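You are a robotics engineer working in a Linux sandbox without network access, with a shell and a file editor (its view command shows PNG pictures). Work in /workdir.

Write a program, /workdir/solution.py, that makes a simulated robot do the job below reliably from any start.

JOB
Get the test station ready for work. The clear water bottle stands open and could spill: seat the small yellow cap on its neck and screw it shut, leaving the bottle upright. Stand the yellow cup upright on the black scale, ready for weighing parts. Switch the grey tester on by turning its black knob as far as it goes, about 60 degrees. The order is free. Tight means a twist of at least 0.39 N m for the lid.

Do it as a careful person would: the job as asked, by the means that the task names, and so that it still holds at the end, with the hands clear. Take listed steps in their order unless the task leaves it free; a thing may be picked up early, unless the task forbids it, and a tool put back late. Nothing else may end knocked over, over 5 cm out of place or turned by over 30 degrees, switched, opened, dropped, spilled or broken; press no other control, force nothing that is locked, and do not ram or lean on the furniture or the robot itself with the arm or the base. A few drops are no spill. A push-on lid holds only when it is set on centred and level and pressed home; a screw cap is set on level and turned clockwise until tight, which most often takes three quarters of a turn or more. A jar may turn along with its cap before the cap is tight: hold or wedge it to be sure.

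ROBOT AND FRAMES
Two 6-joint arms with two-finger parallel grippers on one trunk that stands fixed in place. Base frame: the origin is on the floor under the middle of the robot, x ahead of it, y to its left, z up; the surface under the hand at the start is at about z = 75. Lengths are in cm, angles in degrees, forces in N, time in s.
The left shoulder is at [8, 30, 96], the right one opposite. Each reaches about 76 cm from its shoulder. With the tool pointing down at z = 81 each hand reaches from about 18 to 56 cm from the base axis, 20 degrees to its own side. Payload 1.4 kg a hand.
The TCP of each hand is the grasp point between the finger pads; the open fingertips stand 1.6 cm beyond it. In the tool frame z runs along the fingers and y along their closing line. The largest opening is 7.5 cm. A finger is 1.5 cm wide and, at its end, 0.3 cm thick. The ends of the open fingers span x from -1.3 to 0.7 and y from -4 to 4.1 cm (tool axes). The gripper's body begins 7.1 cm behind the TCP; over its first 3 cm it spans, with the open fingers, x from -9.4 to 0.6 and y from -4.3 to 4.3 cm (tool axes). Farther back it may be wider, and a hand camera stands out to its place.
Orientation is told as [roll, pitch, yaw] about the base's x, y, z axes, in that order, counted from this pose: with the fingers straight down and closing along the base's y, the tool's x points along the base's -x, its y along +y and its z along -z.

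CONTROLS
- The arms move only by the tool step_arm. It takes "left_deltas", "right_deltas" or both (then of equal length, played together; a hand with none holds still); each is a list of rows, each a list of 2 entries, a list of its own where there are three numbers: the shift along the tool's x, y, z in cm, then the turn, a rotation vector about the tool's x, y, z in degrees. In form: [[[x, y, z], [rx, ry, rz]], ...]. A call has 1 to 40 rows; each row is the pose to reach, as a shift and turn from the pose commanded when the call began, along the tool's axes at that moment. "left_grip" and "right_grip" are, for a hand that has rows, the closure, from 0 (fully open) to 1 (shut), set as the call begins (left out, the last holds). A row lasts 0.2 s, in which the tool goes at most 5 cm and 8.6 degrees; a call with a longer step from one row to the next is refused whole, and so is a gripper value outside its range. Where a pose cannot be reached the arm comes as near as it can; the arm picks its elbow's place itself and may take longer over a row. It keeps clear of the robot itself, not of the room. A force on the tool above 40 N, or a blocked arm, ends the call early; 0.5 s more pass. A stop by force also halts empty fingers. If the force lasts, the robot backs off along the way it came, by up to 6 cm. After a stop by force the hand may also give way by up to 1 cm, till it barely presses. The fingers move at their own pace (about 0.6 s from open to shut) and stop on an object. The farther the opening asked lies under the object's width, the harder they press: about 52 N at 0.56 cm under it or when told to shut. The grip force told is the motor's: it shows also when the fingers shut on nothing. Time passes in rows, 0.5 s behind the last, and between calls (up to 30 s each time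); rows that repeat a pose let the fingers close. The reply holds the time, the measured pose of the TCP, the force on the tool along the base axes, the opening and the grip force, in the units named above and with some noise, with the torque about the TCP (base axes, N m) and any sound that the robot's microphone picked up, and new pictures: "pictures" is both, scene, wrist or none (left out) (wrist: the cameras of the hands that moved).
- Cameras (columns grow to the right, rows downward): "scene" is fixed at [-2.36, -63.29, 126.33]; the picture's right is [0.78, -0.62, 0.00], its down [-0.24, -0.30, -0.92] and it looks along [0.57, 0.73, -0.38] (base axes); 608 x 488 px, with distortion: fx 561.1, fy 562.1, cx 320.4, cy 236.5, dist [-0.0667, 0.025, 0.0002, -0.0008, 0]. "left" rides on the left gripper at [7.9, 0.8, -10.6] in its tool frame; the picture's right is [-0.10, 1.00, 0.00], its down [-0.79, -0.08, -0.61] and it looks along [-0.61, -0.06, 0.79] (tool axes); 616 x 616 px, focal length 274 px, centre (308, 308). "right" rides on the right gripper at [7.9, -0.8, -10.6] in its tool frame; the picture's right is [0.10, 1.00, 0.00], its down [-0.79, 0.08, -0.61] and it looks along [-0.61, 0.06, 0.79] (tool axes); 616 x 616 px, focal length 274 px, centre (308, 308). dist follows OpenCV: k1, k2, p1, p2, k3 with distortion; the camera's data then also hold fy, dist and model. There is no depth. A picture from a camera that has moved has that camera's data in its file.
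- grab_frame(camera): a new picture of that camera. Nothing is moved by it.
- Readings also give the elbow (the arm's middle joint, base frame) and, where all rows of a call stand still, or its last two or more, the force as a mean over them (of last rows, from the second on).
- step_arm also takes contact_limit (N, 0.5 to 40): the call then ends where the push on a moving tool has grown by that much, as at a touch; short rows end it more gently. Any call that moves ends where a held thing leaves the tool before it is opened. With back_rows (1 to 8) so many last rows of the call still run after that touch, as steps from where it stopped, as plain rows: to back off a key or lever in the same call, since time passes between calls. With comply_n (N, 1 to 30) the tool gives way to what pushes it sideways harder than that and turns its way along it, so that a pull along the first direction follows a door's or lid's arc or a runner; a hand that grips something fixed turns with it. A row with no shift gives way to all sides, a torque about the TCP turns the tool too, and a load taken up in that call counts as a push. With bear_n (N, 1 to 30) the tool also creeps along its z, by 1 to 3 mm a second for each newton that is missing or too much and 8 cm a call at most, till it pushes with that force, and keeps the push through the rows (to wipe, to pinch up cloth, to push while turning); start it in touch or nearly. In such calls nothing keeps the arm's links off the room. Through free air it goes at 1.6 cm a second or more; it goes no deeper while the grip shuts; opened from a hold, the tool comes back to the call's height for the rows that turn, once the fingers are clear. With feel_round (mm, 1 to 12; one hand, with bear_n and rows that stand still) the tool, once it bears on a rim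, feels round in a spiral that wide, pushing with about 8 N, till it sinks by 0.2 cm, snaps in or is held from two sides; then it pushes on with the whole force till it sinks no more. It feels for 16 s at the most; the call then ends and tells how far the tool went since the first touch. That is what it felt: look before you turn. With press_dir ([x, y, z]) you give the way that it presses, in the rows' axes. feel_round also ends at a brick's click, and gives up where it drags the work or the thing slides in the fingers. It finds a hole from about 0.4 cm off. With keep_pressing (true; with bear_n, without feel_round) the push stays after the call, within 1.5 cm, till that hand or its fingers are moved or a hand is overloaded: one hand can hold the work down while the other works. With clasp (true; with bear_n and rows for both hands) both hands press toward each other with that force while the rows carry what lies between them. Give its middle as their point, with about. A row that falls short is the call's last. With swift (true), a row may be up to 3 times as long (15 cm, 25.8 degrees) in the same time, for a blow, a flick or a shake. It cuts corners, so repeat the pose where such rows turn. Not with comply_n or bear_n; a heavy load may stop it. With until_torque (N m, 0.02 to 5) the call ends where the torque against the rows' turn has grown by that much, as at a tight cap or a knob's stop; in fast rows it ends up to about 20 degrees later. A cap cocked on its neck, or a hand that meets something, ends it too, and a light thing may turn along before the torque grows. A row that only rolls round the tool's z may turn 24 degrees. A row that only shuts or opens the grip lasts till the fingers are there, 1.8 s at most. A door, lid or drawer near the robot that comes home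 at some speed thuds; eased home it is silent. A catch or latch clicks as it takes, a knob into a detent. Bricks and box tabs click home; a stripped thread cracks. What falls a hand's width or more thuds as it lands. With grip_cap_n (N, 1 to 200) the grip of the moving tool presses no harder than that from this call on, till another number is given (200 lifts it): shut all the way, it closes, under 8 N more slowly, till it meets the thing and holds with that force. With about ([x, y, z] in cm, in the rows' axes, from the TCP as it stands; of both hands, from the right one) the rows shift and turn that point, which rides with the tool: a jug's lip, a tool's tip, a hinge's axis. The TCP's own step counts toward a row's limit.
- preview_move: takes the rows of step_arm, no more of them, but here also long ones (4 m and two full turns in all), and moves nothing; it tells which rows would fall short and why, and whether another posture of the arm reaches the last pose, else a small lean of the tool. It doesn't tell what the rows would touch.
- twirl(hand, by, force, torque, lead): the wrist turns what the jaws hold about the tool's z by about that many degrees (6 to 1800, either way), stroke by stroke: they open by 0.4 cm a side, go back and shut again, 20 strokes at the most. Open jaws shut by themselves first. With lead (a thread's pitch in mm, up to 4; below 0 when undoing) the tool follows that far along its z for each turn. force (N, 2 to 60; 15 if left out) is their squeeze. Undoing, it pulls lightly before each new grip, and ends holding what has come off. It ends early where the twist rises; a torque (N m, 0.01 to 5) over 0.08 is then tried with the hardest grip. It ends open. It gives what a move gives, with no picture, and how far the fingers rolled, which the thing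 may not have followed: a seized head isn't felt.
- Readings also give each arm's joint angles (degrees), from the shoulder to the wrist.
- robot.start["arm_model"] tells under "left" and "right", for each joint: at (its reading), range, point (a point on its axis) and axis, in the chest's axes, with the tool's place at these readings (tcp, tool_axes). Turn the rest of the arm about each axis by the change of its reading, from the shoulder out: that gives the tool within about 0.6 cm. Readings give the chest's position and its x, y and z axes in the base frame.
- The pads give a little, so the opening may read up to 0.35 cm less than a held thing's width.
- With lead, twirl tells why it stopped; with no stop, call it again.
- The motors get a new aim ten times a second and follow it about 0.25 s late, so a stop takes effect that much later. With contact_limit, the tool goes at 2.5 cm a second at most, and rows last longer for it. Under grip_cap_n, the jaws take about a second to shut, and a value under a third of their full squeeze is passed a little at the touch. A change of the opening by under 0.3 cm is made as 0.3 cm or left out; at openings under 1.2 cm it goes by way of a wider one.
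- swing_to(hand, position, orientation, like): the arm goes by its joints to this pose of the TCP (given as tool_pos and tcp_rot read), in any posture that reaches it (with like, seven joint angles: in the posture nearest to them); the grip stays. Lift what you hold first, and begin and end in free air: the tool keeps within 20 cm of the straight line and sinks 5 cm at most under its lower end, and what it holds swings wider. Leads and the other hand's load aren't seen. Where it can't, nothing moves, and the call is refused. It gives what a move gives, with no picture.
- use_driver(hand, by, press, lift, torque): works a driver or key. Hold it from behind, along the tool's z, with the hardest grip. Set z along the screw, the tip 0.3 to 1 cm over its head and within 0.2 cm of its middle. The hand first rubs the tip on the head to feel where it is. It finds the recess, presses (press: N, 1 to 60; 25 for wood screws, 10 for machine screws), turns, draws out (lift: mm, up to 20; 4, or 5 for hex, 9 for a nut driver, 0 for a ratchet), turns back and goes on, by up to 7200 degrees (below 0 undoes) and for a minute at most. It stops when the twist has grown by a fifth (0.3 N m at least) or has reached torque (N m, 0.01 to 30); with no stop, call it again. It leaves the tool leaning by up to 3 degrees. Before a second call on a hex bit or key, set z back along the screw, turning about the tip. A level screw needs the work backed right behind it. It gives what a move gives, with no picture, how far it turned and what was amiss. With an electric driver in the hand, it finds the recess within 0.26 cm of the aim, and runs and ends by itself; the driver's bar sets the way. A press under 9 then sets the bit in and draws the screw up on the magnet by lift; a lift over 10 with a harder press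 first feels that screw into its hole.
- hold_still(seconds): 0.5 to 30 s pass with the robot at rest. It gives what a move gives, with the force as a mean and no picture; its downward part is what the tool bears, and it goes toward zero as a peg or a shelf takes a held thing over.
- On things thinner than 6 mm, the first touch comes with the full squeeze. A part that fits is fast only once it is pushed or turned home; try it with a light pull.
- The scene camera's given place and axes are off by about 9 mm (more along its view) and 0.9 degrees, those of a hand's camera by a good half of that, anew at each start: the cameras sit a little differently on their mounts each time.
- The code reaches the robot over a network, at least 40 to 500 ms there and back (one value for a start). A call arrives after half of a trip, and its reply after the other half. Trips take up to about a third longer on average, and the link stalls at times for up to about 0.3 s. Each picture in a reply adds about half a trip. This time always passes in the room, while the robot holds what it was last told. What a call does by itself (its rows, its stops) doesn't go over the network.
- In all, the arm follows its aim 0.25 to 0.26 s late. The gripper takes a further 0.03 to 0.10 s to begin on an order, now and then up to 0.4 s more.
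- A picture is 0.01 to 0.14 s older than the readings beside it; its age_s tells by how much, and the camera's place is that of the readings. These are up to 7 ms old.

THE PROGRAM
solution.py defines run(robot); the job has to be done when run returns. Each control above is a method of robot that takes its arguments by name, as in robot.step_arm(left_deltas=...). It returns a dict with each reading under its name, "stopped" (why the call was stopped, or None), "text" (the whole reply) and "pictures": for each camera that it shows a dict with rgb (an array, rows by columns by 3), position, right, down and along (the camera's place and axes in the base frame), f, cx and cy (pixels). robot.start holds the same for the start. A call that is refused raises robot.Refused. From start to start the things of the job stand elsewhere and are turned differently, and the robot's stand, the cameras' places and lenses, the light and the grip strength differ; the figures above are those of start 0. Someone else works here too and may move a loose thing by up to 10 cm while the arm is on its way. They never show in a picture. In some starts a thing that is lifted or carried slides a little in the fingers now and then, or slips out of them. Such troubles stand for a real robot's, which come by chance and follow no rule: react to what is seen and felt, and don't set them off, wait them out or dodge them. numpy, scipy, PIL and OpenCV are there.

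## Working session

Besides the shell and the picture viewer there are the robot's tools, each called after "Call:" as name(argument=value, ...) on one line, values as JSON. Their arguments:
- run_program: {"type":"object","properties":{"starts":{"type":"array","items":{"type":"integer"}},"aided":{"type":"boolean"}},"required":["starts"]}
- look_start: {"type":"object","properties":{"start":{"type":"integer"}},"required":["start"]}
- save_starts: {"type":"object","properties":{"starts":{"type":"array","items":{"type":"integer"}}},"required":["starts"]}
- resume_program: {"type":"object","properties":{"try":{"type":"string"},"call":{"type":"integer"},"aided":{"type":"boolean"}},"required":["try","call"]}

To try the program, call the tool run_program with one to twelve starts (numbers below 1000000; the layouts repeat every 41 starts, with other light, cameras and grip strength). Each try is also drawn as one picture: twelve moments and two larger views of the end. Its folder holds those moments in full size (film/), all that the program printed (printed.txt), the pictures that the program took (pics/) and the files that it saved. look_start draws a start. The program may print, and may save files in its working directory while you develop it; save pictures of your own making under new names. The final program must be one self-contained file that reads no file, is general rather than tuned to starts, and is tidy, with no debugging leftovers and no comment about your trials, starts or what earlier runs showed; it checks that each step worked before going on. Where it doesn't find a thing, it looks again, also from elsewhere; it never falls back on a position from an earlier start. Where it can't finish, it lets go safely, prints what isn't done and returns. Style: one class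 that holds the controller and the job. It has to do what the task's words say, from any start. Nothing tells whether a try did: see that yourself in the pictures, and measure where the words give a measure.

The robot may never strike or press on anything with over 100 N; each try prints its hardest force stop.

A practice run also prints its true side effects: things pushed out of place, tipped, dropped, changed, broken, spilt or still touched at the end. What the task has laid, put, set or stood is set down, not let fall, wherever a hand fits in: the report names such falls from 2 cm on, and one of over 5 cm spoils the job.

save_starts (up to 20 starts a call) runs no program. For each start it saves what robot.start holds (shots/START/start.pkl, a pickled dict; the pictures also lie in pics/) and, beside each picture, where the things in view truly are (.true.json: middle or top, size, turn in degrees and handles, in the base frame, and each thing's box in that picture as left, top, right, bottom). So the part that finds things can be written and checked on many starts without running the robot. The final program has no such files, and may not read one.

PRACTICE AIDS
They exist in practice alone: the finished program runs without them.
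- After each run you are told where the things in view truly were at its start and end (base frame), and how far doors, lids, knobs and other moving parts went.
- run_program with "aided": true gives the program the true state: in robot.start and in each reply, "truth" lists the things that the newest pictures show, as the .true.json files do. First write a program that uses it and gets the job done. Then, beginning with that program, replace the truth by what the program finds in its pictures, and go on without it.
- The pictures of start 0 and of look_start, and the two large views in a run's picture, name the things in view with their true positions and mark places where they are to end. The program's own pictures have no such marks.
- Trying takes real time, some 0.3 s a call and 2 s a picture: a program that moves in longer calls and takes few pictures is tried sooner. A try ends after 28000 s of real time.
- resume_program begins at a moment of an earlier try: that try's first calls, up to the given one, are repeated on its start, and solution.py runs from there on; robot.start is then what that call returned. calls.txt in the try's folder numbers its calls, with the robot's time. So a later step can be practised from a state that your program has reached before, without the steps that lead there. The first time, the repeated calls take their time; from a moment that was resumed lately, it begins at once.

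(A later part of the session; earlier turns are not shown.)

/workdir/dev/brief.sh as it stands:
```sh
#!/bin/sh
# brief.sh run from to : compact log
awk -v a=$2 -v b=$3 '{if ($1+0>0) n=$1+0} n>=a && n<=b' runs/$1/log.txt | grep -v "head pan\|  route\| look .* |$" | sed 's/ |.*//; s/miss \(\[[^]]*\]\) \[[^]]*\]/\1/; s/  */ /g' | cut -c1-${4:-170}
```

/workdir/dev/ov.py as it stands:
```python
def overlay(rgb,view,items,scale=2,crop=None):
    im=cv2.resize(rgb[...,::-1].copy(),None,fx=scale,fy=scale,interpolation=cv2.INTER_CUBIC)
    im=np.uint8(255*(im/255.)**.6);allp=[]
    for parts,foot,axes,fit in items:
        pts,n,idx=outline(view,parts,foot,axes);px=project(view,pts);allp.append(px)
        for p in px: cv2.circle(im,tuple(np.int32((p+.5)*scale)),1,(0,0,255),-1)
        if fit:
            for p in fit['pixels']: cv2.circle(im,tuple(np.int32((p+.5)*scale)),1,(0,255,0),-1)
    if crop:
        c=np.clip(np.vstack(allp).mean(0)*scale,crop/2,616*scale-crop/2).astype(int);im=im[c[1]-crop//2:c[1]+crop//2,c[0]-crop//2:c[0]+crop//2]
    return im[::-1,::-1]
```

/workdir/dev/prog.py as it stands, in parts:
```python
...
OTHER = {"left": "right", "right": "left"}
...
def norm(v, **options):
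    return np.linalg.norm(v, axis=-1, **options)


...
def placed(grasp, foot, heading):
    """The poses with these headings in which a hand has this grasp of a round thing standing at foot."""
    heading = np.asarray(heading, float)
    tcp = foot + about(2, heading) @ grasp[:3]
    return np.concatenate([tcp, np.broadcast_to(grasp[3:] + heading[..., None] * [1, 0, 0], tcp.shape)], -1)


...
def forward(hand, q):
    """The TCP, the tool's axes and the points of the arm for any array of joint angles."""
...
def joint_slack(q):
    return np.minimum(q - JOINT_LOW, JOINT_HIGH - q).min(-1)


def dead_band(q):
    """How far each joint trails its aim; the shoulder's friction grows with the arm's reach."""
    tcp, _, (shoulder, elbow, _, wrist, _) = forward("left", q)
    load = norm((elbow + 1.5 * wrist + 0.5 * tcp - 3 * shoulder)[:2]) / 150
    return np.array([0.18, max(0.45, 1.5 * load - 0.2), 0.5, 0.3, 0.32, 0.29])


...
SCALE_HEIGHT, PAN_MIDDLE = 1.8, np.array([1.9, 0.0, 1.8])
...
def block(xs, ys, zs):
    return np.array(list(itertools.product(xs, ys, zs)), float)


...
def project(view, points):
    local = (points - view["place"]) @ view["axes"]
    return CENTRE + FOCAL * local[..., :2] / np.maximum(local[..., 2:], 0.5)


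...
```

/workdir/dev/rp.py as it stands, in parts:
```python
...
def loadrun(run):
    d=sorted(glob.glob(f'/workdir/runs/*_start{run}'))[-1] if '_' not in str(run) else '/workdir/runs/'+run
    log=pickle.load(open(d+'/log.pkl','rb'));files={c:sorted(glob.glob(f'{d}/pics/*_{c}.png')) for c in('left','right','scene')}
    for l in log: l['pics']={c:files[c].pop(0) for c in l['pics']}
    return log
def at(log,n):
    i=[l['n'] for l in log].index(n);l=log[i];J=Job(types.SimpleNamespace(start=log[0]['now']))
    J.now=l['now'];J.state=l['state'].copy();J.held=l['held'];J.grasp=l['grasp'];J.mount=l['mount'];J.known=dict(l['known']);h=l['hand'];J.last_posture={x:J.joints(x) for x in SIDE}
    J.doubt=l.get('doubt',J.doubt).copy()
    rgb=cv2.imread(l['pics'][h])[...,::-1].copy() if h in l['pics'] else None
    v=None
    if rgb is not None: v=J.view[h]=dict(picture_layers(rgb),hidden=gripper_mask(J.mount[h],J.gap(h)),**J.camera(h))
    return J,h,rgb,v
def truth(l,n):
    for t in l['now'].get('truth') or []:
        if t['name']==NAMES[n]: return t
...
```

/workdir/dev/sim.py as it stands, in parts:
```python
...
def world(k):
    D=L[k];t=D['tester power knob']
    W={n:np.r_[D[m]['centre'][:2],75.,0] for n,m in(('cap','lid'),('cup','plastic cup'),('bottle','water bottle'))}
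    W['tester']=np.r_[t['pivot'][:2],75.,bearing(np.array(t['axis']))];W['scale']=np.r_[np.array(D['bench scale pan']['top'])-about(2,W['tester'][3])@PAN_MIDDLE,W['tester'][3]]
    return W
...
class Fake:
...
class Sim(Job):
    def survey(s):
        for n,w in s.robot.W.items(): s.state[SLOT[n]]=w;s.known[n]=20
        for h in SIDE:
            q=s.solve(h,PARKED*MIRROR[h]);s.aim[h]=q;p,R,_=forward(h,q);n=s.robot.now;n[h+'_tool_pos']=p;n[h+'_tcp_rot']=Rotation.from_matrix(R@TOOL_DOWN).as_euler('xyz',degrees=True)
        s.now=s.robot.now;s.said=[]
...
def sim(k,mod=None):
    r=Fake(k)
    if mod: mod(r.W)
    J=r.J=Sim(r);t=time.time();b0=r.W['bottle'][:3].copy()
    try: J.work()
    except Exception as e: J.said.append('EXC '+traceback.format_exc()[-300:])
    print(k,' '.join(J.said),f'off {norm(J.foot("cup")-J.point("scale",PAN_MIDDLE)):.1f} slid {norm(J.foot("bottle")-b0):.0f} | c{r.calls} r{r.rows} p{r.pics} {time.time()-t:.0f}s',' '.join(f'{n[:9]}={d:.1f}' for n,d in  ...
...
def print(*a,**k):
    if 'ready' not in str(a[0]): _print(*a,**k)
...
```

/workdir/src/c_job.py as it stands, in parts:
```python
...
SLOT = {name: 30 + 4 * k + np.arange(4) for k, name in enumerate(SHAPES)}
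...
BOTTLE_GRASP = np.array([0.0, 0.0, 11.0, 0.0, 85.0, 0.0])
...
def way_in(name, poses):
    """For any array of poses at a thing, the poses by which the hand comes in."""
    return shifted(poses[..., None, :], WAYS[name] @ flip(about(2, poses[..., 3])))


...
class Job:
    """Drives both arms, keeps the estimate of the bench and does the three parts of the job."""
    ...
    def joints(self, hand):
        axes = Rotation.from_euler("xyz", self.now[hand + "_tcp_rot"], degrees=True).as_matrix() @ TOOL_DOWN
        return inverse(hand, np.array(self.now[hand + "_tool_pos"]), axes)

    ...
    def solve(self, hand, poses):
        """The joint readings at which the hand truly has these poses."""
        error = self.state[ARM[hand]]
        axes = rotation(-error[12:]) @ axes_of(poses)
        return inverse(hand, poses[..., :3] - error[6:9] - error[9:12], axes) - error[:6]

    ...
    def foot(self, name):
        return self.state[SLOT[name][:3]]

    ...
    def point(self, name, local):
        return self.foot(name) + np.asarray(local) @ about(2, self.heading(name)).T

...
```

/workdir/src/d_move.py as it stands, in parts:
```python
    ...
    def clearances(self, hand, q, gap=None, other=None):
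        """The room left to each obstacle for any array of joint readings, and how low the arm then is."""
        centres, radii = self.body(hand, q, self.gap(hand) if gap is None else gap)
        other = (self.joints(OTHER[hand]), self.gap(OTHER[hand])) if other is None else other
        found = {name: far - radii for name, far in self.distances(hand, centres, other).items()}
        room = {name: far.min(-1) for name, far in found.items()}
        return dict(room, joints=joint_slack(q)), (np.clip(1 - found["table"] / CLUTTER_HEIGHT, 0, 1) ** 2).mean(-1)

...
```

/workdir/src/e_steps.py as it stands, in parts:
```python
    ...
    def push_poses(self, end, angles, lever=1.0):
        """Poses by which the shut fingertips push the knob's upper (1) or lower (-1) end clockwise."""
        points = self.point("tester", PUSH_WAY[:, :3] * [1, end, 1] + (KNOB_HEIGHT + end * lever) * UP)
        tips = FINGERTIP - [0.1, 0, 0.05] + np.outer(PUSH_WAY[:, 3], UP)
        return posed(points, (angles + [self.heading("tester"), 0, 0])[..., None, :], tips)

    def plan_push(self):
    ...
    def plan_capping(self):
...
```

```bash
cd /workdir; cat dev/sim.py; cat dev/rp.py; sed -n 90,100p runs/023_start231/calls.txt | cut -c1-250
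```

```text
import sys,pickle,time,types,traceback
exec(open('/workdir/dev/prog.py').read())
np.set_printoptions(precision=1,suppress=True,linewidth=220)
L=pickle.load(open('/workdir/dev/layouts.pkl','rb'))
L[4].setdefault('lid',L[1]['lid'])
def world(k):
    D=L[k];t=D['tester power knob']
    W={n:np.r_[D[m]['centre'][:2],75.,0] for n,m in(('cap','lid'),('cup','plastic cup'),('bottle','water bottle'))}
    W['tester']=np.r_[t['pivot'][:2],75.,bearing(np.array(t['axis']))];W['scale']=np.r_[np.array(D['bench scale pan']['top'])-about(2,W['tester'][3])@PAN_MIDDLE,W['tester'][3]]
    return W
# clutter in the tester's frame, from all layouts
CL={}
for k,D in L.items():
    w=world(k)['tester']
    for n,t in D.items():
        if 'size' in t and 'centre' in t and len(t['size'])==3 and n not in('lid','plastic cup','water bottle','bench scale') and t['size'][2]>.5:
            c=(np.array(t['centre'])-w[:3])@about(2,w[3]);CL.setdefault((n,round(c[0]/4),round(c[1]/4)),(c,t['yaw']-w[3],np.array(t['size'])))
class Fake:
    Refused=ValueError
    def __init__(s,k):
        d=pickle.load(open(f'/workdir/shots/{k}/start.pkl','rb'));s.start=d;s.now={x:v for x,v in d.items() if x!='pictures'};s.calls=0;s.rows=0;s.pics=0;s.near={};s.turn=0;s.W=world(k)
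    def step_arm(s,**k):
        h='left' if 'left_deltas' in k else 'right';J=s.J;rows=np.array(k[h+'_deltas']);p,R,_=forward(h,J.aim[h]);s.calls+=1;s.rows+=len(rows);s.pics+='pictures' in k
        assert len(rows)<=40 and norm(np.diff(np.vstack([[0,0,0],rows[:,0]]),axis=0)).max()<5
        P=p+rows[:,0]@R.T;A=R@rotation(rows[:,1]);Q=inverse(h,P,A);q=J.joints(h);out=[]
        for a in Q: q=np.clip(q,a-dead_band(a),a+dead_band(a));out.append(q)
        c,r=J.body(h,np.array(out),J.gap(h));w=s.W['tester'];loc=(c-w[:3])@about(2,w[3])
        for (n,_,_),(cc,yaw,sz) in CL.items():
            d=(box_distance(loc,cc,yaw,-sz/2,sz/2)-r).min();s.near[n]=min(s.near.get(n,99),d)
        if J.held[h] not in('bottle','cap') and not getattr(J,'taking',0) and 'bottle' not in J.held.values(): s.near['BOTTLE']=min(s.near.get('BOTTLE',99),(post_distance(c,s.W['bottle'][:3],3.25,21.3)-r).min())
        p,R,_=forward(h,q);n=s.now=dict(s.now);n[h+'_tool_pos']=p;n[h+'_tcp_rot']=Rotation.from_matrix(R@TOOL_DOWN).as_euler('xyz',degrees=True);n['stopped']=None
        n['pictures']={h:{'rgb':None}}
        if h+'_grip' in k: n[h+'_finger_gap']=max(7.5*(1-k[h+'_grip']),{'cap':3.04,'cup':.5,'bottle':6.}.get(J.held[h],0))
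        if 'until_torque' in k: s.turn+=abs(rotvec(R@A[0].T)[2])
        n[h+'_torque']=[0,0,2. if s.turn>280 else .1]
        if J.held[h] in('cup','bottle') and h+'_grip' not in k:
            g=J.grasp[h];s.W[J.held[h]][:3]=p-about(2,pose_of(p,R)[3])@g[:3]
        return n
class Sim(Job):
    def survey(s):
        for n,w in s.robot.W.items(): s.state[SLOT[n]]=w;s.known[n]=20
        for h in SIDE:
            q=s.solve(h,PARKED*MIRROR[h]);s.aim[h]=q;p,R,_=forward(h,q);n=s.robot.now;n[h+'_tool_pos']=p;n[h+'_tcp_rot']=Rotation.from_matrix(R@TOOL_DOWN).as_euler('xyz',degrees=True)
        s.now=s.robot.now;s.said=[]
    def study(s,h,rgb,names): return set(names)
    def sight(s,h,n): s.look(h)
    def check_grasp(s,h): s.photograph(h)
    def knob_angle(s,h): return 60
    def planned(s,plan,c):
        cs=[]
        def p2(): r=plan();cs.append(f'{r[0]:.0f}');return r
        try: r=Job.planned(s,p2,c)
        finally: s.said.append('['+'/'.join(cs)+']')
        if 'push' in plan.__name__: s.said.append(f'K{r[0][0]}{r[1]}{r[2].astype(int)}')
        return r
    def let_go(s,h):
        s.taking=1;Job.let_go(s,h);s.taking=0
        if 'reach' in s.__dict__: del s.reach
    def take(s,h,n,g,hd,*a):
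        s.said.append(f'{n}:{h[0]} p{g[4]:.0f} h{hd:.0f}'+(f' s{np.sign(g[1]):.0f}' if n=='cup' else ''));
        if n=='bottle':
            f=s.reach
            def g2(*x,**y): s.taking=1;return f(*x,**y)
            s.reach=g2
        return Job.take(s,h,n,g,hd,*a)
    def stroke(s,h,a,b,*x,**k):
        if not any(t.startswith('tw') for t in s.said): s.said.append(f'tw {a:.0f}..{b:.0f}')
        return Job.stroke(s,h,a,b,*x,**k)
def sim(k,mod=None):
    r=Fake(k)
    if mod: mod(r.W)
    J=r.J=Sim(r);t=time.time();b0=r.W['bottle'][:3].copy()
    try: J.work()
    except Exception as e: J.said.append('EXC '+traceback.format_exc()[-300:])
    print(k,' '.join(J.said),f'off {norm(J.foot("cup")-J.point("scale",PAN_MIDDLE)):.1f} slid {norm(J.foot("bottle")-b0):.0f} | c{r.calls} r{r.rows} p{r.pics} {time.time()-t:.0f}s',' '.join(f'{n[:9]}={d:.1f}' for n,d in r.near.items() if d<(3 if n=='BOTTLE' else 1.5)),flush=True)
_print=print
def print(*a,**k):
    if 'ready' not in str(a[0]): _print(*a,**k)
if __name__=='__main__':
    for k in (map(int,sys.argv[1:]) if sys.argv[1:] else range(41)): sim(k)
import sys,pickle,types,glob,time
exec(open('/workdir/dev/prog.py').read());exec(open('/workdir/dev/ov.py').read())
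np.set_printoptions(precision=2,suppress=True,linewidth=220)
NAMES={'cap':'lid','cup':'plastic cup','bottle':'water bottle','neck':'water bottle','tester':'tester power knob','scale':'bench scale'}
def rdir(run): return run if '/' in run else glob.glob(f'/workdir/runs/*_start{run}')[-1] if '_' not in run else '/workdir/runs/'+run
def loadrun(run):
    d=sorted(glob.glob(f'/workdir/runs/*_start{run}'))[-1] if '_' not in str(run) else '/workdir/runs/'+run
    log=pickle.load(open(d+'/log.pkl','rb'));files={c:sorted(glob.glob(f'{d}/pics/*_{c}.png')) for c in('left','right','scene')}
    for l in log: l['pics']={c:files[c].pop(0) for c in l['pics']}
    return log
def at(log,n):
    i=[l['n'] for l in log].index(n);l=log[i];J=Job(types.SimpleNamespace(start=log[0]['now']))
    J.now=l['now'];J.state=l['state'].copy();J.held=l['held'];J.grasp=l['grasp'];J.mount=l['mount'];J.known=dict(l['known']);h=l['hand'];J.last_posture={x:J.joints(x) for x in SIDE}
    J.doubt=l.get('doubt',J.doubt).copy()
    rgb=cv2.imread(l['pics'][h])[...,::-1].copy() if h in l['pics'] else None
    v=None
    if rgb is not None: v=J.view[h]=dict(picture_layers(rgb),hidden=gripper_mask(J.mount[h],J.gap(h)),**J.camera(h))
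    return J,h,rgb,v
def truth(l,n):
    for t in l['now'].get('truth') or []:
        if t['name']==NAMES[n]: return t
def true_world(log):
    W={}
    for l in log:
        for n in ('cap','cup','bottle','tester','scale'):
            t=truth(l,n)
            if t and n not in W:
                W[n]=np.r_[t.get('pivot',t['centre'])[:2],75.,bearing(np.array(t['axis'])) if n=='tester' else wrap(t['yaw']+90) if n=='scale' else 0]
    return W
def replay(run,upto=999,cb=None,verbose=True):
    """Re-runs the estimator over the pictures of a run."""
    log=loadrun(run);J=Job(types.SimpleNamespace(start=log[0]['now']));W=true_world(log)
    P=[l for l in log if l['pics']];sur={h:[P[0]]+[l for l in P[1:] if l['hand']==h][:len(SURVEY)] for h in SIDE}
    rd=lambda l,h: cv2.imread(l['pics'][h])[...,::-1].copy()
    seq=[(h,l) for h in SIDE for l in sur[h]]+[(l['hand'],l) for l in P[1+2*len(SURVEY):]]
    for h in SIDE: J.mount[h]=fit_mount(h,[rd(l,h) for l in sur[h]])
    F=[];f0=J.fuse
    def fu(h,n,fit,*a): r=f0(h,n,fit,*a);F.append(f"/{r[0]:.0f}" if a[0] is J.state else f" {n[:3]}{'?' if trust(n,fit)<2 else ''}:"+''.join(str(min(9,int(x*10))) if y>.3 else '-' for x,y in zip(fit['support'],fit['shown']))+f":{r[0]:.0f}");return r
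    J.fuse=fu;out=[]
    for h,l in seq:
        if l['n']>upto: break
        J.now=l['now'];J.held=l.get('held',J.held);J.grasp=l.get('grasp',{})
        for n in J.held.values(): J.known.pop(n,None) if n!='bottle' else 0
        if cb: cb(J,h,l)
        seen=J.study(h,rd(l,h),J.loose_names(),wary=len(out)<12);e={n:(J.foot(n)-truth(l,n).get('pivot',truth(l,n)['centre']))[:2] for n in seen if truth(l,n)}
        out.append((l['n'],h,e))
        if verbose: print(l['n'],h[0],*[f'{n[:3]}({v[0]:.1f},{v[1]:.1f})' for n,v in e.items()],'|',''.join(F))
        F.clear()
    return J,out
90 217.3 s step_arm
91 218.8 s step_arm
92 220.4 s step_arm
93 226.6 s step_arm
94 228.8 s step_arm
95 229.9 s step_arm
96 233.1 s step_arm
97 234.4 s step_arm
98 237.0 s step_arm
99 240.5 s step_arm
100 244.8 s step_arm
```

```bash
cd /workdir; export OMP_NUM_THREADS=1; cat > dev/t1.py <<'E'
exec(open('/workdir/dev/rp.py').read())
log=loadrun('023_start231')
for l in log:
    if 93<=l['n']<=99:
        n=l['now'];print(l['n'],n['left_tool_pos'],n['left_tcp_rot'],n['left_joint angles'],n['left_ft_force'],n['left_torque'],l['aim']['left'])
E
python dev/t1.py
cat > dev/plans.py <<'E'
import sys
exec(open('/workdir/dev/sim.py').read().split("if __name__")[0])
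def ready(k,mod=None):
    r=Fake(k)
    if mod: mod(r.W)
    J=r.J=Sim(r);J.survey();J.state[SLOT['cup'][:3]]=J.point('scale',PAN_MIDDLE);return J
if __name__=='__main__':
  for k in (map(int,sys.argv[1:]) if sys.argv[1:] else range(41)):
    J=ready(k);p=J.plan_push();c=J.plan_capping();s=f'{k} B{J.foot("bottle")[:2]} cap{J.foot("cap")[:2]} knob{J.foot("tester")[:2]} push {p[0]:.0f}'
    if np.isfinite(p[0]):
        room=J.clearances(p[1],J.solve(p[1],J.push_poses(*p[2:])),0.,())[0];s+=f" {p[1][0]}{p[2]}{p[3].astype(int)} b{room['bottle'].min():.1f} c{room['cup'].min():.1f} j{room['joints'].min():.0f}"
    s+=f' | cap {c[0]:.0f}'
    if np.isfinite(c[0]):
        h=OTHER[c[1]];q=J.solve(h,way_in('cap',placed(c[3],J.foot('cap'),c[4])));room=J.clearances(h,q,5.3,(J.solve(c[1],placed(BOTTLE_GRASP,J.foot('bottle'),c[2])),6.))[0]
        s+=f" {h[0]} hold{c[2]:.0f} p{c[3][4]:.0f} h{c[4]:.0f} b{room['bottle'].min():.1f} a{room['arm'].min():.1f} j{room['joints'].min():.0f} el{q[:,2].min():.0f}"
    print(s,flush=True)
E
python dev/plans.py
```

```text
93 [62.19, 23.83, 89.57] [17.2, -44.4, -77.3] [-0.6, 45.5, 0.0, 67.9, 34.4, 53.7, -60.0] [-8.2, -0.8, -1.2] [0.0, -0.06, 0.07] [  0.41  46.03  67.66  34.56 -36.86  60.23]
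94 [65.3, 18.74, 84.15] [4.6, -43.3, -67.6] [4.4, 67.9, 0.0, 36.3, 48.2, 55.0, -52.5] [-16.1, 2.0, -1.0] [-0.04, -0.1, -0.06] [ -4.63  69.63  33.34  50.   -34.83  52.24]
95 [65.38, 18.72, 84.39] [4.9, -43.4, -67.8] [4.4, 67.9, 0.0, 35.8, 48.5, 55.0, -52.5] [-13.3, 0.6, -0.6] [-0.04, -0.11, -0.01] [ -4.63  69.63  33.34  50.   -34.83  52.24]
96 [65.73, 17.53, 79.22] [1.9, -42.7, -65.7] [5.5, 76.5, 0.0, 29.9, 47.2, 55.2, -51.0] [5.8, 0.5, -0.9] [0.05, 0.1, -0.01] [ -5.49  76.59  29.63  47.33 -34.87  51.03]
97 [65.82, 17.55, 78.8] [1.9, -42.6, -65.6] [5.5, 77.3, 0.0, 29.2, 47.1, 55.2, -51.0] [14.5, -0.6, -2.0] [0.01, 0.08, -0.05] [ -5.49  76.59  29.63  47.33 -34.87  51.03]
98 [65.83, 17.54, 78.8] [2.0, -42.7, -65.7] [5.5, 77.2, 0.0, 29.3, 46.9, 55.2, -51.0] [12.7, -0.1, -1.8] [-0.01, 0.07, -0.04] [ -5.49  76.59  29.63  47.33 -34.87  51.03]
99 [64.96, 21.41, 82.88] [-9.1, -41.4, -44.6] [1.4, 70.8, 0.0, 32.8, 50.0, 55.8, -38.3] [13.9, 0.0, -1.7] [0.08, 0.06, -0.04] [ -0.96  71.51  31.08  51.75 -34.2   38.5 ]
0 B[60.7  9.7] cap[62.9 20.5] knob[74.7 -7.1] push inf | cap 11 l hold54 p50 h-75 b5.0 a4.8 j6 el33
1 B[55.4  4.6] cap[59.4 17. ] knob[ 71.2 -10.7] push inf | cap 9 l hold47 p42 h-80 b5.4 a5.3 j22 el49
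2 B[50.5  8.8] cap[62.9 20.5] knob[74.7 -7.1] push 8 r-1[30 55 80] b4.5 c3.7 j3 | cap 7 l hold41 p42 h-27 b7.6 a8.7 j54 el81
3 B[47.9 10.5] cap[62.9 20.5] knob[74.7 -7.1] push 7 r-1[25 60 80] b7.2 c4.3 j4 | cap 6 l hold44 p42 h-45 b9.2 a10.8 j45 el72
4 B[56.4  6.3] cap[59.4 17. ] knob[ 71.2 -10.7] push 20 r-1[35 55 90] b1.7 c3.1 j4 | cap 10 l hold48 p50 h-86 b5.5 a5.2 j11 el38
5 B[58.2  4.2] cap[66.5 17. ] knob[ 78.3 -10.7] push inf | cap 8 l hold33 p50 h-24 b6.6 a6.8 j50 el77
6 B[47.8  7.5] cap[62.9 20.5] knob[74.7 -7.1] push 7 r-1[30 60 80] b5.6 c3.7 j10 | cap 6 l hold30 p42 h-33 b10.7 a11.3 j51 el78
7 B[44.5  6. ] cap[62.9 20.5] knob[74.7 -7.1] push 7 r-1[30 60 80] b7.3 c3.7 j10 | cap 6 l hold67 p42 h-15 b12.3 a13.4 j56 el83
8 B[55.2 13.7] cap[62.9 20.5] knob[74.7 -7.1] push 8 r-1[30 60 80] b5.3 c3.7 j10 | cap 23 l hold48 p50 h-75 b2.2 a4.4 j6 el33
9 B[49.3  3.7] cap[62.9 20.5] knob[74.7 -7.1] push 11 r-1[30 55 80] b4.0 c3.7 j3 | cap 6 l hold56 p42 h-9 b11.3 a13.0 j56 el83
10 B[42.6  8.6] cap[40. 29.] knob[67.9 17.8] push 5 l1[-20  65 -90] b5.6 c15.2 j31 | cap 6 l hold71 p42 h-2 b11.9 a12.5 j13 el150
11 B[52.3  7.6] cap[59.4 17. ] knob[ 71.2 -10.7] push 10 r-1[30 55 80] b3.1 c3.6 j9 | cap 11 l hold57 p50 h-86 b4.8 a6.2 j11 el38
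12 B[56.4 10.1] cap[62.9 20.5] knob[74.7 -7.1] push 13 r-1[35 55 90] b2.9 c3.2 j2 | cap 11 l hold39 p50 h-75 b4.9 a5.2 j6 el33
13 B[47.7 18.7] cap[62.9 20.5] knob[74.7 -7.1] push 6 r-1[25 60 80] b12.6 c4.3 j4 | cap 8 l hold49 p42 h-63 b5.7 a6.4 j26 el53
14 B[52. 12.] cap[62.9 20.5] knob[74.7 -7.1] push 8 r-1[25 60 80] b4.8 c4.3 j4 | cap 8 l hold42 p42 h-51 b5.3 a6.8 j40 el67
15 B[45.5  7.1] cap[59.4 17. ] knob[ 71.2 -10.7] push 7 r-1[25 60 80] b6.3 c4.2 j6 | cap 7 l hold67 p42 h-38 b7.8 a8.7 j61 el89
16 B[50.7 24. ] cap[59.4 17. ] knob[ 71.2 -10.7] push 6 r-1[25 60 80] b18.1 c4.2 j6 | cap 33 l hold38 p30 h46 b2.6 a1.3 j18 el45
17 B[48.1 21.2] cap[59.4 17. ] knob[ 71.2 -10.7] push 6 r-1[25 60 80] b16.1 c4.2 j6 | cap 26 l hold57 p42 h58 b3.3 a1.2 j5 el32
18 B[52.5  3.7] cap[62.9 20.5] knob[74.7 -7.1] push inf | cap 6 l hold30 p42 h-21 b10.9 a10.8 j55 el82
19 B[59.6  8.7] cap[62.9 20.5] knob[74.7 -7.1] push inf | cap 10 l hold36 p50 h-75 b5.9 a5.3 j6 el33
20 B[52.6  6.9] cap[62.9 20.5] knob[74.7 -7.1] push 13 r-1[30 55 80] b1.7 c3.7 j3 | cap 6 l hold38 p42 h-21 b7.9 a8.3 j55 el82
21 B[52.6 18.4] cap[62.9 20.5] knob[74.7 -7.1] push 6 r-1[25 60 80] b9.8 c4.3 j4 | cap 30 l hold34 p50 h-75 b2.0 a2.9 j6 el33
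22 B[48.1  3.8] cap[62.9 13.4] knob[ 74.7 -14.2] push 6 r-1[25 60 80] b7.2 c4.3 j10 | cap 7 l hold15 p42 h-52 b9.1 a9.7 j37 el64
23 B[56.5  9.7] cap[62.9 20.5] knob[74.7 -7.1] push 15 r-1[35 55 90] b2.5 c3.2 j2 | cap 10 l hold38 p50 h-75 b5.3 a5.4 j6 el33
24 B[ 41.4 -29. ] cap[ 59. -35.] knob[ 47.8 -62.9] push 5 r1[ -5  55 -90] b6.6 c13.5 j26 | cap 7 r hold-59 p42 h55 b6.9 a9.8 j41 el68
25 B[52.   7.4] cap[62.9 13.4] knob[ 74.7 -14.2] push 6 r-1[25 60 80] b6.7 c4.3 j10 | cap 12 l hold39 p50 h-76 b4.0 a6.0 j13 el40
26 B[58.5 23.3] cap[66.5 17. ] knob[ 78.3 -10.7] push 7 r-1[30 65 80] b18.1 c3.7 j3 | cap inf
27 B[55.9 13.2] cap[62.9 20.5] knob[74.7 -7.1] push 8 r-1[30 60 80] b4.7 c3.7 j10 | cap 22 l hold59 p50 h-75 b2.2 a4.6 j6 el33
28 B[53.1  2.8] cap[62.9 20.5] knob[74.7 -7.1] push inf | cap 6 l hold47 p42 h-15 b11.2 a11.6 j56 el83
29 B[24.3 14.4] cap[35. 34.] knob[62.9 22.8] push 4 l1[-15  65 -90] b13.4 c15.2 j31 | cap 7 l hold104 p42 h-34 b13.7 a13.4 j13 el148
30 B[55.6 16.2] cap[62.9 20.5] knob[74.7 -7.1] push 7 r-1[25 60 80] b6.7 c4.3 j4 | cap inf
31 B[44.3 10.9] cap[62.9 13.4] knob[ 74.7 -14.2] push 6 r-1[25 60 80] b14.5 c4.3 j10 | cap 7 l hold65 p42 h-64 b7.9 a9.3 j25 el52
32 B[55.4 27. ] cap[62.9 20.5] knob[74.7 -7.1] push 6 r-1[25 60 80] b17.3 c4.3 j4 | cap inf
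33 B[ 35.4 -12. ] cap[45. 14.] knob[72.9  2.8] push 4 l1[-15  65 -90] b17.7 c15.2 j22 | cap 12 r hold-73 p42 h90 b4.3 a2.0 j34 el61
34 B[38.7 -6.8] cap[50. 19.] knob[77.9  7.8] push 4 l1[-15  65 -90] b18.9 c15.2 j20 | cap 7 l hold77 p42 h-14 b19.3 a20.8 j41 el122
35 B[53.5 27.8] cap[62.9 20.5] knob[74.7 -7.1] push 6 r-1[25 60 80] b18.5 c4.3 j4 | cap inf
36 B[53.2 13.9] cap[62.9 20.5] knob[74.7 -7.1] push 7 r-1[25 60 80] b5.5 c4.3 j4 | cap 15 l hold43 p50 h-75 b3.4 a5.7 j6 el33
37 B[47.7  2.4] cap[62.9 20.5] knob[74.7 -7.1] push 11 r-1[30 55 80] b4.1 c3.7 j3 | cap 6 l hold62 p42 h-9 b13.2 a15.0 j56 el83
38 B[42.1  1.4] cap[62.9 13.4] knob[ 74.7 -14.2] push 6 r-1[25 60 80] b9.0 c4.3 j10 | cap 6 l hold77 p42 h-22 b12.5 a13.1 j50 el77
39 B[42.8  7.8] cap[62.9 20.5] knob[74.7 -7.1] push 7 r-1[30 60 80] b9.7 c3.7 j10 | cap 6 l hold70 p42 h-21 b12.1 a13.3 j55 el82
40 B[43.3  7.6] cap[62.9 20.5] knob[74.7 -7.1] push 7 r-1[30 60 80] b9.3 c3.7 j10 | cap 6 l hold69 p42 h-21 b12.1 a13.2 j55 el82
```

```bash
cd /workdir; export OMP_NUM_THREADS=1; cat > dev/t2.py <<'E'
exec(open('/workdir/dev/plans.py').read().split("if __name__=='__main__':\n  for")[0])
for k in (0,1,5,18,19,28,4,20,23):
  J=ready(k);W=world(k)
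  for cup in ('pan','start'):
    if cup=='start': J.state[SLOT['cup']]=W['cup']
    for end in (-1,1):
      angles=block(np.arange(0,86,5.),np.arange(45,96,5.),np.arange(-110,111,10.))
      P=J.push_poses(end,angles);q=J.solve('right',P);ok=(joint_slack(q)>0).all(-1);room=J.clearances('right',q[ok],0.,())[0];R={n:v.min(-1) for n,v in room.items()};A=angles[ok]
      good=(R['tester']>0.05)&(R['table']>.1)&(R['scale']>.5)&(R['cup']>1)
      if not good.any(): continue
      sc=np.where(good,np.minimum(R['bottle'],5)+np.minimum(R['joints'],8)/8+np.minimum(R['cup'],3)/3,-9);o=np.argsort(-sc)[:3]
      print(k,cup,end,' ; '.join(f"{A[i].astype(int)} b{R['bottle'][i]:.1f} c{R['cup'][i]:.1f} t{R['tester'][i]:.1f} T{R['table'][i]:.1f} j{R['joints'][i]:.0f}" for i in o))
E
python dev/t2.py
cat > dev/t3.py <<'E'
exec(open('/workdir/dev/rp.py').read())
for run,ns in (('023_start221',range(91,104)),('023_start231',range(67,80))):
  log=loadrun(run)
  for l in log:
    if l['n'] in ns:
        J=Job(types.SimpleNamespace(start=l['now']));q=J.joints('right');dz=(forward('right',q+np.eye(6)*.01)[0]-forward('right',q)[0])[:,2]*100*57.3
        print(l['n'],'lead',l['aim']['right']-q,'arm(cm)',dz.round(0),'db',dead_band(q)[1].round(2),l['now']['right_ft_force'])
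E
python dev/t3.py
```

```text
0 pan -1 [40 65 30] b5.8 c4.5 t0.1 T0.5 j12 ; [45 65 20] b8.3 c5.4 t0.2 T0.1 j12 ; [40 65 20] b7.1 c5.8 t0.4 T0.1 j6
0 pan 1 [  75   55 -100] b6.3 c3.1 t1.3 T4.4 j9 ; [ 65  65 -20] b8.0 c3.1 t0.8 T2.6 j10 ; [45 65 30] b6.6 c5.2 t0.1 T2.5 j10
0 start -1 [ 85  55 -90] b7.5 c10.9 t1.3 T2.5 j10 ; [ 85  55 -80] b7.4 c11.1 t1.2 T2.6 j16 ; [ 85  70 -60] b8.2 c9.3 t1.0 T2.6 j30
0 start 1 [50 70 30] b7.9 c9.1 t0.1 T1.3 j22 ; [ 85  65 -60] b8.1 c11.5 t1.0 T4.6 j22 ; [ 85  65 -50] b8.6 c11.9 t0.9 T4.7 j19
1 pan -1 [70 50  0] b10.3 c3.7 t0.4 T3.1 j12 ; [ 65  55 -10] b9.0 c3.8 t0.6 T2.7 j27 ; [65 50  0] b9.7 c4.4 t0.3 T3.1 j13
1 pan 1 [ 85  50 -80] b6.8 c3.1 t1.2 T4.6 j18 ; [ 75  45 -90] b5.5 c3.9 t1.2 T4.6 j16 ; [ 80  45 -80] b6.1 c3.2 t1.2 T4.7 j22
1 start -1 [ 50  55 -20] b6.5 c14.8 t0.7 T3.0 j21 ; [ 85  70 -70] b7.0 c12.9 t1.1 T2.5 j33 ; [ 85  70 -60] b7.3 c13.4 t1.0 T2.6 j38
1 start 1 [75 55 10] b11.6 c18.9 t0.1 T4.5 j18 ; [ 75  60 -30] b7.3 c16.6 t0.8 T4.4 j35 ; [ 75  60 -40] b6.5 c15.7 t0.9 T4.8 j38
5 pan -1 [  60   60 -110] b4.9 c1.4 t1.3 T1.4 j3 ; [40 70 50] b3.1 c2.6 t0.1 T0.6 j9 ; [  55   65 -110] b4.2 c1.8 t1.0 T0.4 j1
5 pan 1 [50 75 40] b5.2 c2.8 t0.1 T0.7 j13 ; [  75   60 -100] b6.9 c2.1 t1.3 T4.3 j6 ; [  75   65 -100] b6.9 c1.3 t1.3 T3.6 j8
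5 start -1 [ 85  65 -80] b8.5 c8.0 t1.2 T2.5 j11 ; [ 85  70 -70] b8.6 c7.9 t1.1 T2.5 j15 ; [ 85  65 -90] b8.6 c8.0 t1.3 T2.5 j10
5 start 1 [ 85  65 -90] b8.7 c8.4 t1.3 T4.5 j10 ; [ 85  70 -70] b8.8 c8.4 t1.1 T4.5 j11 ; [ 85  70 -80] b8.7 c8.4 t1.2 T4.3 j14
18 pan -1 [  75   50 -100] b5.5 c1.9 t1.3 T2.4 j8 ; [ 85  50 -90] b6.7 c1.6 t1.2 T2.6 j8 ; [  70   50 -100] b4.9 c1.7 t1.3 T2.4 j9
18 pan 1 [  75   55 -100] b5.3 c3.1 t1.3 T4.4 j9 ; [ 65  65 -20] b7.6 c3.1 t0.8 T2.6 j10 ; [ 60  65 -30] b5.4 c3.2 t0.9 T3.2 j8
18 start -1 [ 85  55 -90] b6.7 c11.5 t1.3 T2.5 j10 ; [ 85  55 -80] b6.3 c12.1 t1.2 T2.6 j16 ; [ 85  70 -60] b6.4 c9.9 t1.0 T2.6 j30
18 start 1 [ 85  65 -70] b6.3 c11.1 t1.1 T4.6 j25 ; [ 85  65 -60] b6.5 c11.8 t1.0 T4.6 j22 ; [ 85  65 -50] b7.0 c12.6 t0.9 T4.7 j19
19 pan -1 [45 65 20] b7.2 c5.4 t0.2 T0.1 j12 ; [40 65 20] b5.9 c5.8 t0.4 T0.1 j6 ; [40 65 30] b4.7 c4.5 t0.1 T0.5 j12
19 pan 1 [  75   55 -100] b5.8 c3.1 t1.3 T4.4 j9 ; [ 65  65 -20] b7.5 c3.1 t0.8 T2.6 j10 ; [50 65 20] b7.6 c6.2 t0.2 T2.1 j9
19 start -1 [ 85  55 -80] b6.9 c9.1 t1.2 T2.6 j16 ; [ 85  55 -90] b6.8 c8.9 t1.3 T2.5 j10 ; [ 85  55 -70] b6.8 c9.3 t1.1 T2.6 j11
19 start 1 [ 85  65 -70] b7.5 c8.1 t1.1 T4.6 j25 ; [ 85  65 -60] b7.7 c8.9 t1.0 T4.6 j22 ; [ 85  65 -50] b7.9 c9.7 t0.9 T4.7 j19
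28 pan -1 [ 85  50 -90] b5.6 c1.6 t1.2 T2.6 j8 ; [ 80  50 -90] b4.8 c1.1 t1.2 T2.6 j8 ; [  80   50 -100] b5.1 c2.3 t1.3 T2.4 j3
28 pan 1 [ 65  65 -20] b6.5 c3.1 t0.8 T2.6 j10 ; [ 85  55 -90] b5.7 c2.8 t1.3 T4.5 j11 ; [ 60  65 -20] b5.2 c4.3 t0.8 T2.6 j7
28 start -1 [ 85  55 -90] b5.6 c13.7 t1.3 T2.5 j10 ; [ 85  55 -80] b5.3 c13.7 t1.2 T2.6 j16 ; [ 85  70 -70] b5.1 c12.4 t1.1 T2.5 j32
28 start 1 [ 85  65 -80] b5.3 c13.7 t1.2 T4.5 j24 ; [ 85  65 -70] b5.2 c14.1 t1.1 T4.6 j25 ; [ 85  65 -60] b5.4 c14.3 t1.0 T4.6 j22
4 pan -1 [70 50  0] b11.4 c3.7 t0.4 T3.1 j12 ; [ 65  55 -10] b9.8 c3.8 t0.6 T2.7 j27 ; [65 50  0] b10.9 c4.4 t0.3 T3.1 j13
4 pan 1 [ 85  50 -80] b8.0 c3.1 t1.2 T4.6 j18 ; [40 70 30] b5.3 c5.1 t0.4 T1.3 j44 ; [ 75  45 -90] b6.6 c3.9 t1.2 T4.6 j16
4 start -1 [ 70  65 -80] b5.9 c3.0 t1.2 T2.5 j32 ; [ 70  45 -70] b5.5 c9.0 t1.1 T2.7 j21 ; [  70   50 -100] b5.6 c5.7 t1.3 T2.4 j10
4 start 1 [ 65  50 -80] b5.1 c8.9 t1.2 T4.6 j29 ; [ 75  45 -90] b6.6 c9.7 t1.2 T4.6 j16 ; [ 65  55 -60] b5.2 c9.0 t1.0 T4.7 j32
20 pan -1 [45 65 20] b6.7 c5.4 t0.2 T0.1 j12 ; [40 65 30] b4.8 c4.5 t0.1 T0.5 j12 ; [40 65 20] b5.6 c5.8 t0.4 T0.1 j6
20 pan 1 [  75   55 -100] b7.5 c3.1 t1.3 T4.4 j9 ; [ 65  65 -20] b9.6 c3.1 t0.8 T2.6 j10 ; [45 70 20] b5.2 c6.2 t0.4 T0.9 j17
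20 start -1 [ 85  55 -90] b9.1 c13.8 t1.3 T2.5 j10 ; [ 85  55 -80] b8.8 c14.2 t1.2 T2.6 j16 ; [ 85  70 -70] b8.7 c12.2 t1.1 T2.5 j32
20 start 1 [ 85  65 -80] b9.1 c13.2 t1.2 T4.5 j24 ; [ 85  65 -70] b8.9 c13.7 t1.1 T4.6 j25 ; [ 85  65 -60] b9.0 c14.3 t1.0 T4.6 j22
23 pan -1 [40 65 30] b5.8 c4.5 t0.1 T0.5 j12 ; [45 65 20] b8.2 c5.4 t0.2 T0.1 j12 ; [40 65 20] b6.9 c5.8 t0.4 T0.1 j6
23 pan 1 [  75   55 -100] b7.7 c3.1 t1.3 T4.4 j9 ; [ 65  65 -20] b9.7 c3.1 t0.8 T2.6 j10 ; [45 65 30] b6.5 c5.2 t0.1 T2.5 j10
23 start -1 [ 85  55 -90] b9.0 c10.1 t1.3 T2.5 j10 ; [ 85  55 -80] b9.0 c9.9 t1.2 T2.6 j16 ; [ 85  70 -70] b9.3 c8.8 t1.1 T2.5 j32
23 start 1 [50 70 30] b8.1 c10.4 t0.1 T1.3 j22 ; [ 85  65 -30] b11.2 c10.1 t0.5 T3.2 j10 ; [ 85  65 -40] b10.5 c10.5 t0.7 T4.0 j15
91 lead [-0.17  0.76 -0.47 -0.2   0.19  0.06] arm(cm) [  0. -69. -44. -24.  -0.  -0.] db 1.17 [-1.2, -0.1, 1.7]
92 lead [-0.18 -2.45 -0.38 -1.11  0.31  0.01] arm(cm) [  0. -68. -44. -23.  -0.  -0.] db 1.16 [4.8, 5.2, -5.8]
93 lead [-0.18 -2.48 -0.37 -1.08  0.31  0.01] arm(cm) [  0. -68. -44. -23.  -0.  -0.] db 1.16 [2.8, 5.3, -5.9]
94 lead [-0.4  -2.28 -0.37 -2.94  0.16 -0.12] arm(cm) [  0. -55. -39. -21.  -0.  -0.] db 0.87 [2.8, 5.5, -5.7]
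95 lead [-0.39 -2.27 -0.4  -2.93  0.15 -0.12] arm(cm) [  0. -55. -39. -21.  -0.  -0.] db 0.87 [2.8, 4.5, -6.2]
96 lead [ 0.1  -2.56 -1.57 -4.41 -0.21 -0.12] arm(cm) [  0. -55. -39. -21.  -0.  -0.] db 0.87 [-1.3, -2.6, -7.0]
97 lead [ 0.06 -2.55 -1.56 -4.43 -0.17 -0.14] arm(cm) [  0. -55. -39. -21.  -0.  -0.] db 0.87 [-0.1, 0.2, -6.5]
98 lead [-0.38 -2.49 -0.42 -5.14  0.67  0.72] arm(cm) [  0. -53. -37. -21.  -0.   0.] db 0.8 [0.6, 1.6, -5.5]
99 lead [-0.28 -2.36 -1.11 -5.4   0.57  0.46] arm(cm) [  0. -53. -37. -21.  -0.   0.] db 0.8 [1.2, 2.9, -6.4]
100 lead [-0.19 -2.29 -1.26 -5.68  0.55  0.2 ] arm(cm) [  0. -53. -38. -22.  -0.   0.] db 0.8 [-0.3, 0.1, -5.8]
101 lead [ 0.06 -2.23 -1.34 -5.78  0.3   0.05] arm(cm) [  0. -53. -38. -22.   0.   0.] db 0.8 [1.5, 0.7, -6.8]
102 lead [-0.04  0.02 -1.22 -4.19 -0.54 -0.2 ] arm(cm) [  0. -54. -37. -22.   0.   0.] db 0.82 [-3.4, -4.6, 0.1]
103 lead [-0.14 -0.03 -0.92 -1.38 -0.38 -0.25] arm(cm) [  0. -54. -38. -22.   0.   0.] db 0.83 [-2.0, -3.6, 0.1]
67 lead [-0.2   1.01 -0.85  0.11 -0.35 -0.23] arm(cm) [  0. -73. -47. -24.   0.   0.] db 1.27 [-4.3, -3.0, 3.7]
68 lead [-0.15 -2.21 -0.33 -1.24 -0.52 -0.25] arm(cm) [  0. -72. -47. -23.   0.   0.] db 1.26 [6.2, 7.0, -4.2]
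69 lead [-0.15 -2.22 -0.32 -1.24 -0.52 -0.24] arm(cm) [  0. -72. -47. -23.   0.   0.] db 1.26 [6.9, 6.3, -5.9]
70 lead [-0.5  -2.17 -0.19 -2.95 -0.42 -0.39] arm(cm) [  0. -60. -40. -22.   0.   0.] db 0.97 [3.4, 5.0, -5.7]
71 lead [-0.49 -2.16 -0.21 -2.94 -0.43 -0.39] arm(cm) [  0. -60. -40. -22.   0.   0.] db 0.97 [4.1, 3.5, -5.3]
72 lead [-0.08 -2.62 -0.76 -4.36 -0.55 -0.33] arm(cm) [  0. -58. -40. -22.   0.   0.] db 0.92 [3.6, 3.3, -7.2]
73 lead [-0.13 -2.6  -0.78 -4.35 -0.41 -0.34] arm(cm) [  0. -58. -40. -22.   0.   0.] db 0.92 [3.0, 3.9, -6.4]
74 lead [ 0.11  0.38 -1.24 -4.12 -0.5  -0.2 ] arm(cm) [  0. -58. -40. -23.   0.   0.] db 0.93 [-4.2, -4.3, 1.1]
75 lead [-0.02 -1.74 -1.24 -4.78 -0.26 -0.23] arm(cm) [  0. -58. -40. -23.   0.   0.] db 0.93 [-0.2, -0.4, -4.0]
76 lead [-0.16 -2.   -1.3  -5.12 -0.26 -0.25] arm(cm) [  0. -58. -40. -23.   0.   0.] db 0.93 [1.6, 0.0, -4.1]
77 lead [-0.04 -1.96 -1.32 -5.52  0.11 -0.27] arm(cm) [  0. -59. -40. -23.   0.   0.] db 0.93 [1.0, -0.3, -8.6]
78 lead [-0.17  0.38 -1.12 -2.6   0.05 -0.25] arm(cm) [  0. -59. -39. -23.   0.   0.] db 0.94 [-4.4, -3.0, 2.6]
79 lead [-0.18  0.42 -0.61 -1.02  0.11 -0.28] arm(cm) [  0. -60. -40. -23.   0.   0.] db 0.95 [-2.9, -0.9, 2.0]
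```

```bash
cd /workdir; export OMP_NUM_THREADS=1; cat dev/ov.py | head -30; cat > dev/t4.py <<'E'
exec(open('/workdir/dev/rp.py').read())
ims=[]
for run in ('023_start205','023_start221','023_start231'):
  log=loadrun(run)
  for l in log:
    if l['pics'] and l['n']>0 and l['n']<60:
        J,h,rgb,v=at(log,l['n'])
        if 'tester' in J.known:
            c=J.point('tester',[0,0,4.]);d=norm(c-v['place'])
            if d<22:
                p=project(v,c).astype(int);w=int(5*274/d);im=cv2.getRectSubPix(rgb,(2*w,2*w),(float(p[0]),float(p[1])));ims.append(cv2.resize(im,(320,320),interpolation=cv2.INTER_CUBIC)[::-1,::-1])
                t=truth(l,'tester')
print(t,len(ims))
ims=(ims+[ims[0]*0]*8)[:8]
cv2.imwrite('/workdir/pics/k.png',np.vstack([np.hstack(ims[:4]),np.hstack(ims[4:])])[...,::-1])
E
python dev/t4.py; dev/brief.sh 023_start205 40 62 150
```

```text
def overlay(rgb,view,items,scale=2,crop=None):
    im=cv2.resize(rgb[...,::-1].copy(),None,fx=scale,fy=scale,interpolation=cv2.INTER_CUBIC)
    im=np.uint8(255*(im/255.)**.6);allp=[]
    for parts,foot,axes,fit in items:
        pts,n,idx=outline(view,parts,foot,axes);px=project(view,pts);allp.append(px)
        for p in px: cv2.circle(im,tuple(np.int32((p+.5)*scale)),1,(0,0,255),-1)
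        if fit:
            for p in fit['pixels']: cv2.circle(im,tuple(np.int32((p+.5)*scale)),1,(0,255,0),-1)
    if crop:
        c=np.clip(np.vstack(allp).mean(0)*scale,crop/2,616*scale-crop/2).astype(int);im=im[c[1]-crop//2:c[1]+crop//2,c[0]-crop//2:c[0]+crop//2]
    return im[::-1,::-1]
{'name': 'tester power knob', 'centre': [77.7, -10.1, 79.0], 'handles': [[77.3, -9.7, 79.0]], 'moves': 'turns', 'axis': [0.71, -0.71, 0.0], 'pivot': [78.3, -10.7, 79.0], 'now': 60.0, 'shut_open': [0.0, 60.0]} 8
40 107s go r [62.6 -19.9 87.1 6.3 30. -3.7] [0.08 -0.09 -0.08] F [2 1 -3] Tz -0.01 0.03 gap 0.43 
41 110s go r [62.7 -19.8 86.3 6.8 30.7 -3.4] [0.29 0.02 0.73] F [6 0 4] Tz -0.07 0.03 gap 0.43 
== let_go right
42 111s grip r 4.5 -> 4.43 0.0
43 113s go r [62.7 -19.7 90.1 7.3 31.2 -3. ] [0.13 0.08 0.76] F [-1 0 -2] Tz 0.02 0.03 gap 4.43 
44 look r tester[0.42 -0. ] cup[0.27 -0.1 ]
== switch_on
44 planned 0.2s ('right', -1, array([35., 55., 90.])) 
45 118s grip r 0.0 -> 0.0 29.4
46 121s go r [62.8 -19.7 94.2 7.8 31.7 -2.7] [0.12 0.05 0.04] F [-11 -1 -2] Tz 0.02 0.03 gap 0.0 
47 125s go r [57.7 -12.6 90.2 -7.5 54.1 49.1] [-0.06 0.04 -0.06] F [5 1 0] Tz 0.05 -0.01 gap 0.0 
48 128s go r [66.5 -7. 82.1 -10. 54.8 89.7] [0.02 -0.05 -0.23] F [-3 -2 1] Tz 0.06 -0.01 gap 0.0 
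49 look r tester[0.38 0.19]
50 132s go r [69.5 -7.3 79.9 -9.8 54.9 90.3] [-0.13 0.01 -0.1 ] F [-6 -3 3] Tz -0.06 0.04 gap 0.0 
51 134s go r [69.6 -7.3 80. -9.6 55.3 90.4] [0.03 0.09 0.04] F [-3 -2 2] Tz -0.03 0.03 gap 0.0 
52 look r tester[0.41 0.1 ]
53 137s go r [71.5 -7.8 78.7 -10. 54.8 90.3] [-0.01 0.13 -0.19] F [-7 -1 2] Tz -0.07 -0.01 gap 0.0 
54 139s go r [71.5 -8. 78.8 -11.2 55. 89.2] [-0.05 -0.06 -0.01] F [0 1 -1] Tz 0.01 0.03 gap 0.0 
55 142s go r [73.5 -6.1 77.9 -11.8 54.1 88.4] [-0.35 -0.51 -0.93] F [-7 -3 2] Tz 0.03 0.0 gap 0.0 
56 145s go r [71.4 -5.2 79.4 -10.5 54.8 89.8] [-0.04 -0.01 -0.07] F [12 5 -3] Tz -0.03 0.02 gap 0.0 
57 148s go r [66.3 -7. 82.1 -10.3 54.9 89.9] [-0.12 -0.13 -0.21] F [-1 -1 -1] Tz 0.08 0.03 gap 0.0 
58 look r tester[0.39 0.18]
58 knob_angle 0.0s 61.0 60.0
== close_bottle
58 planned 0.3s ('right', np.float64(53.94331213853245), array([-0.78, 0. , 1.68, 0. , 50. , 0. ]), np.float64(-75.28227856326676)) 
== take right bottle [0. 0. 11. 0. 85. 0.] 53.94331213853245
59 151s grip r 7.5 -> 7.49 0.0
60 155s go r [60.6 -9.2 93.5 5.7 60.9 59.1] [-0.11 -0.09 -0.33] F [4 3 -1] Tz -0.03 0.01 gap 7.49 
61 160s go r [55. 1.8 88.8 53.7 85. 0.2] [0.02 0.07 -0.14] F [-1 -2 2] Tz -0.03 0.0 gap 7.49 
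62 look r bottle[0.25 0.14]
```

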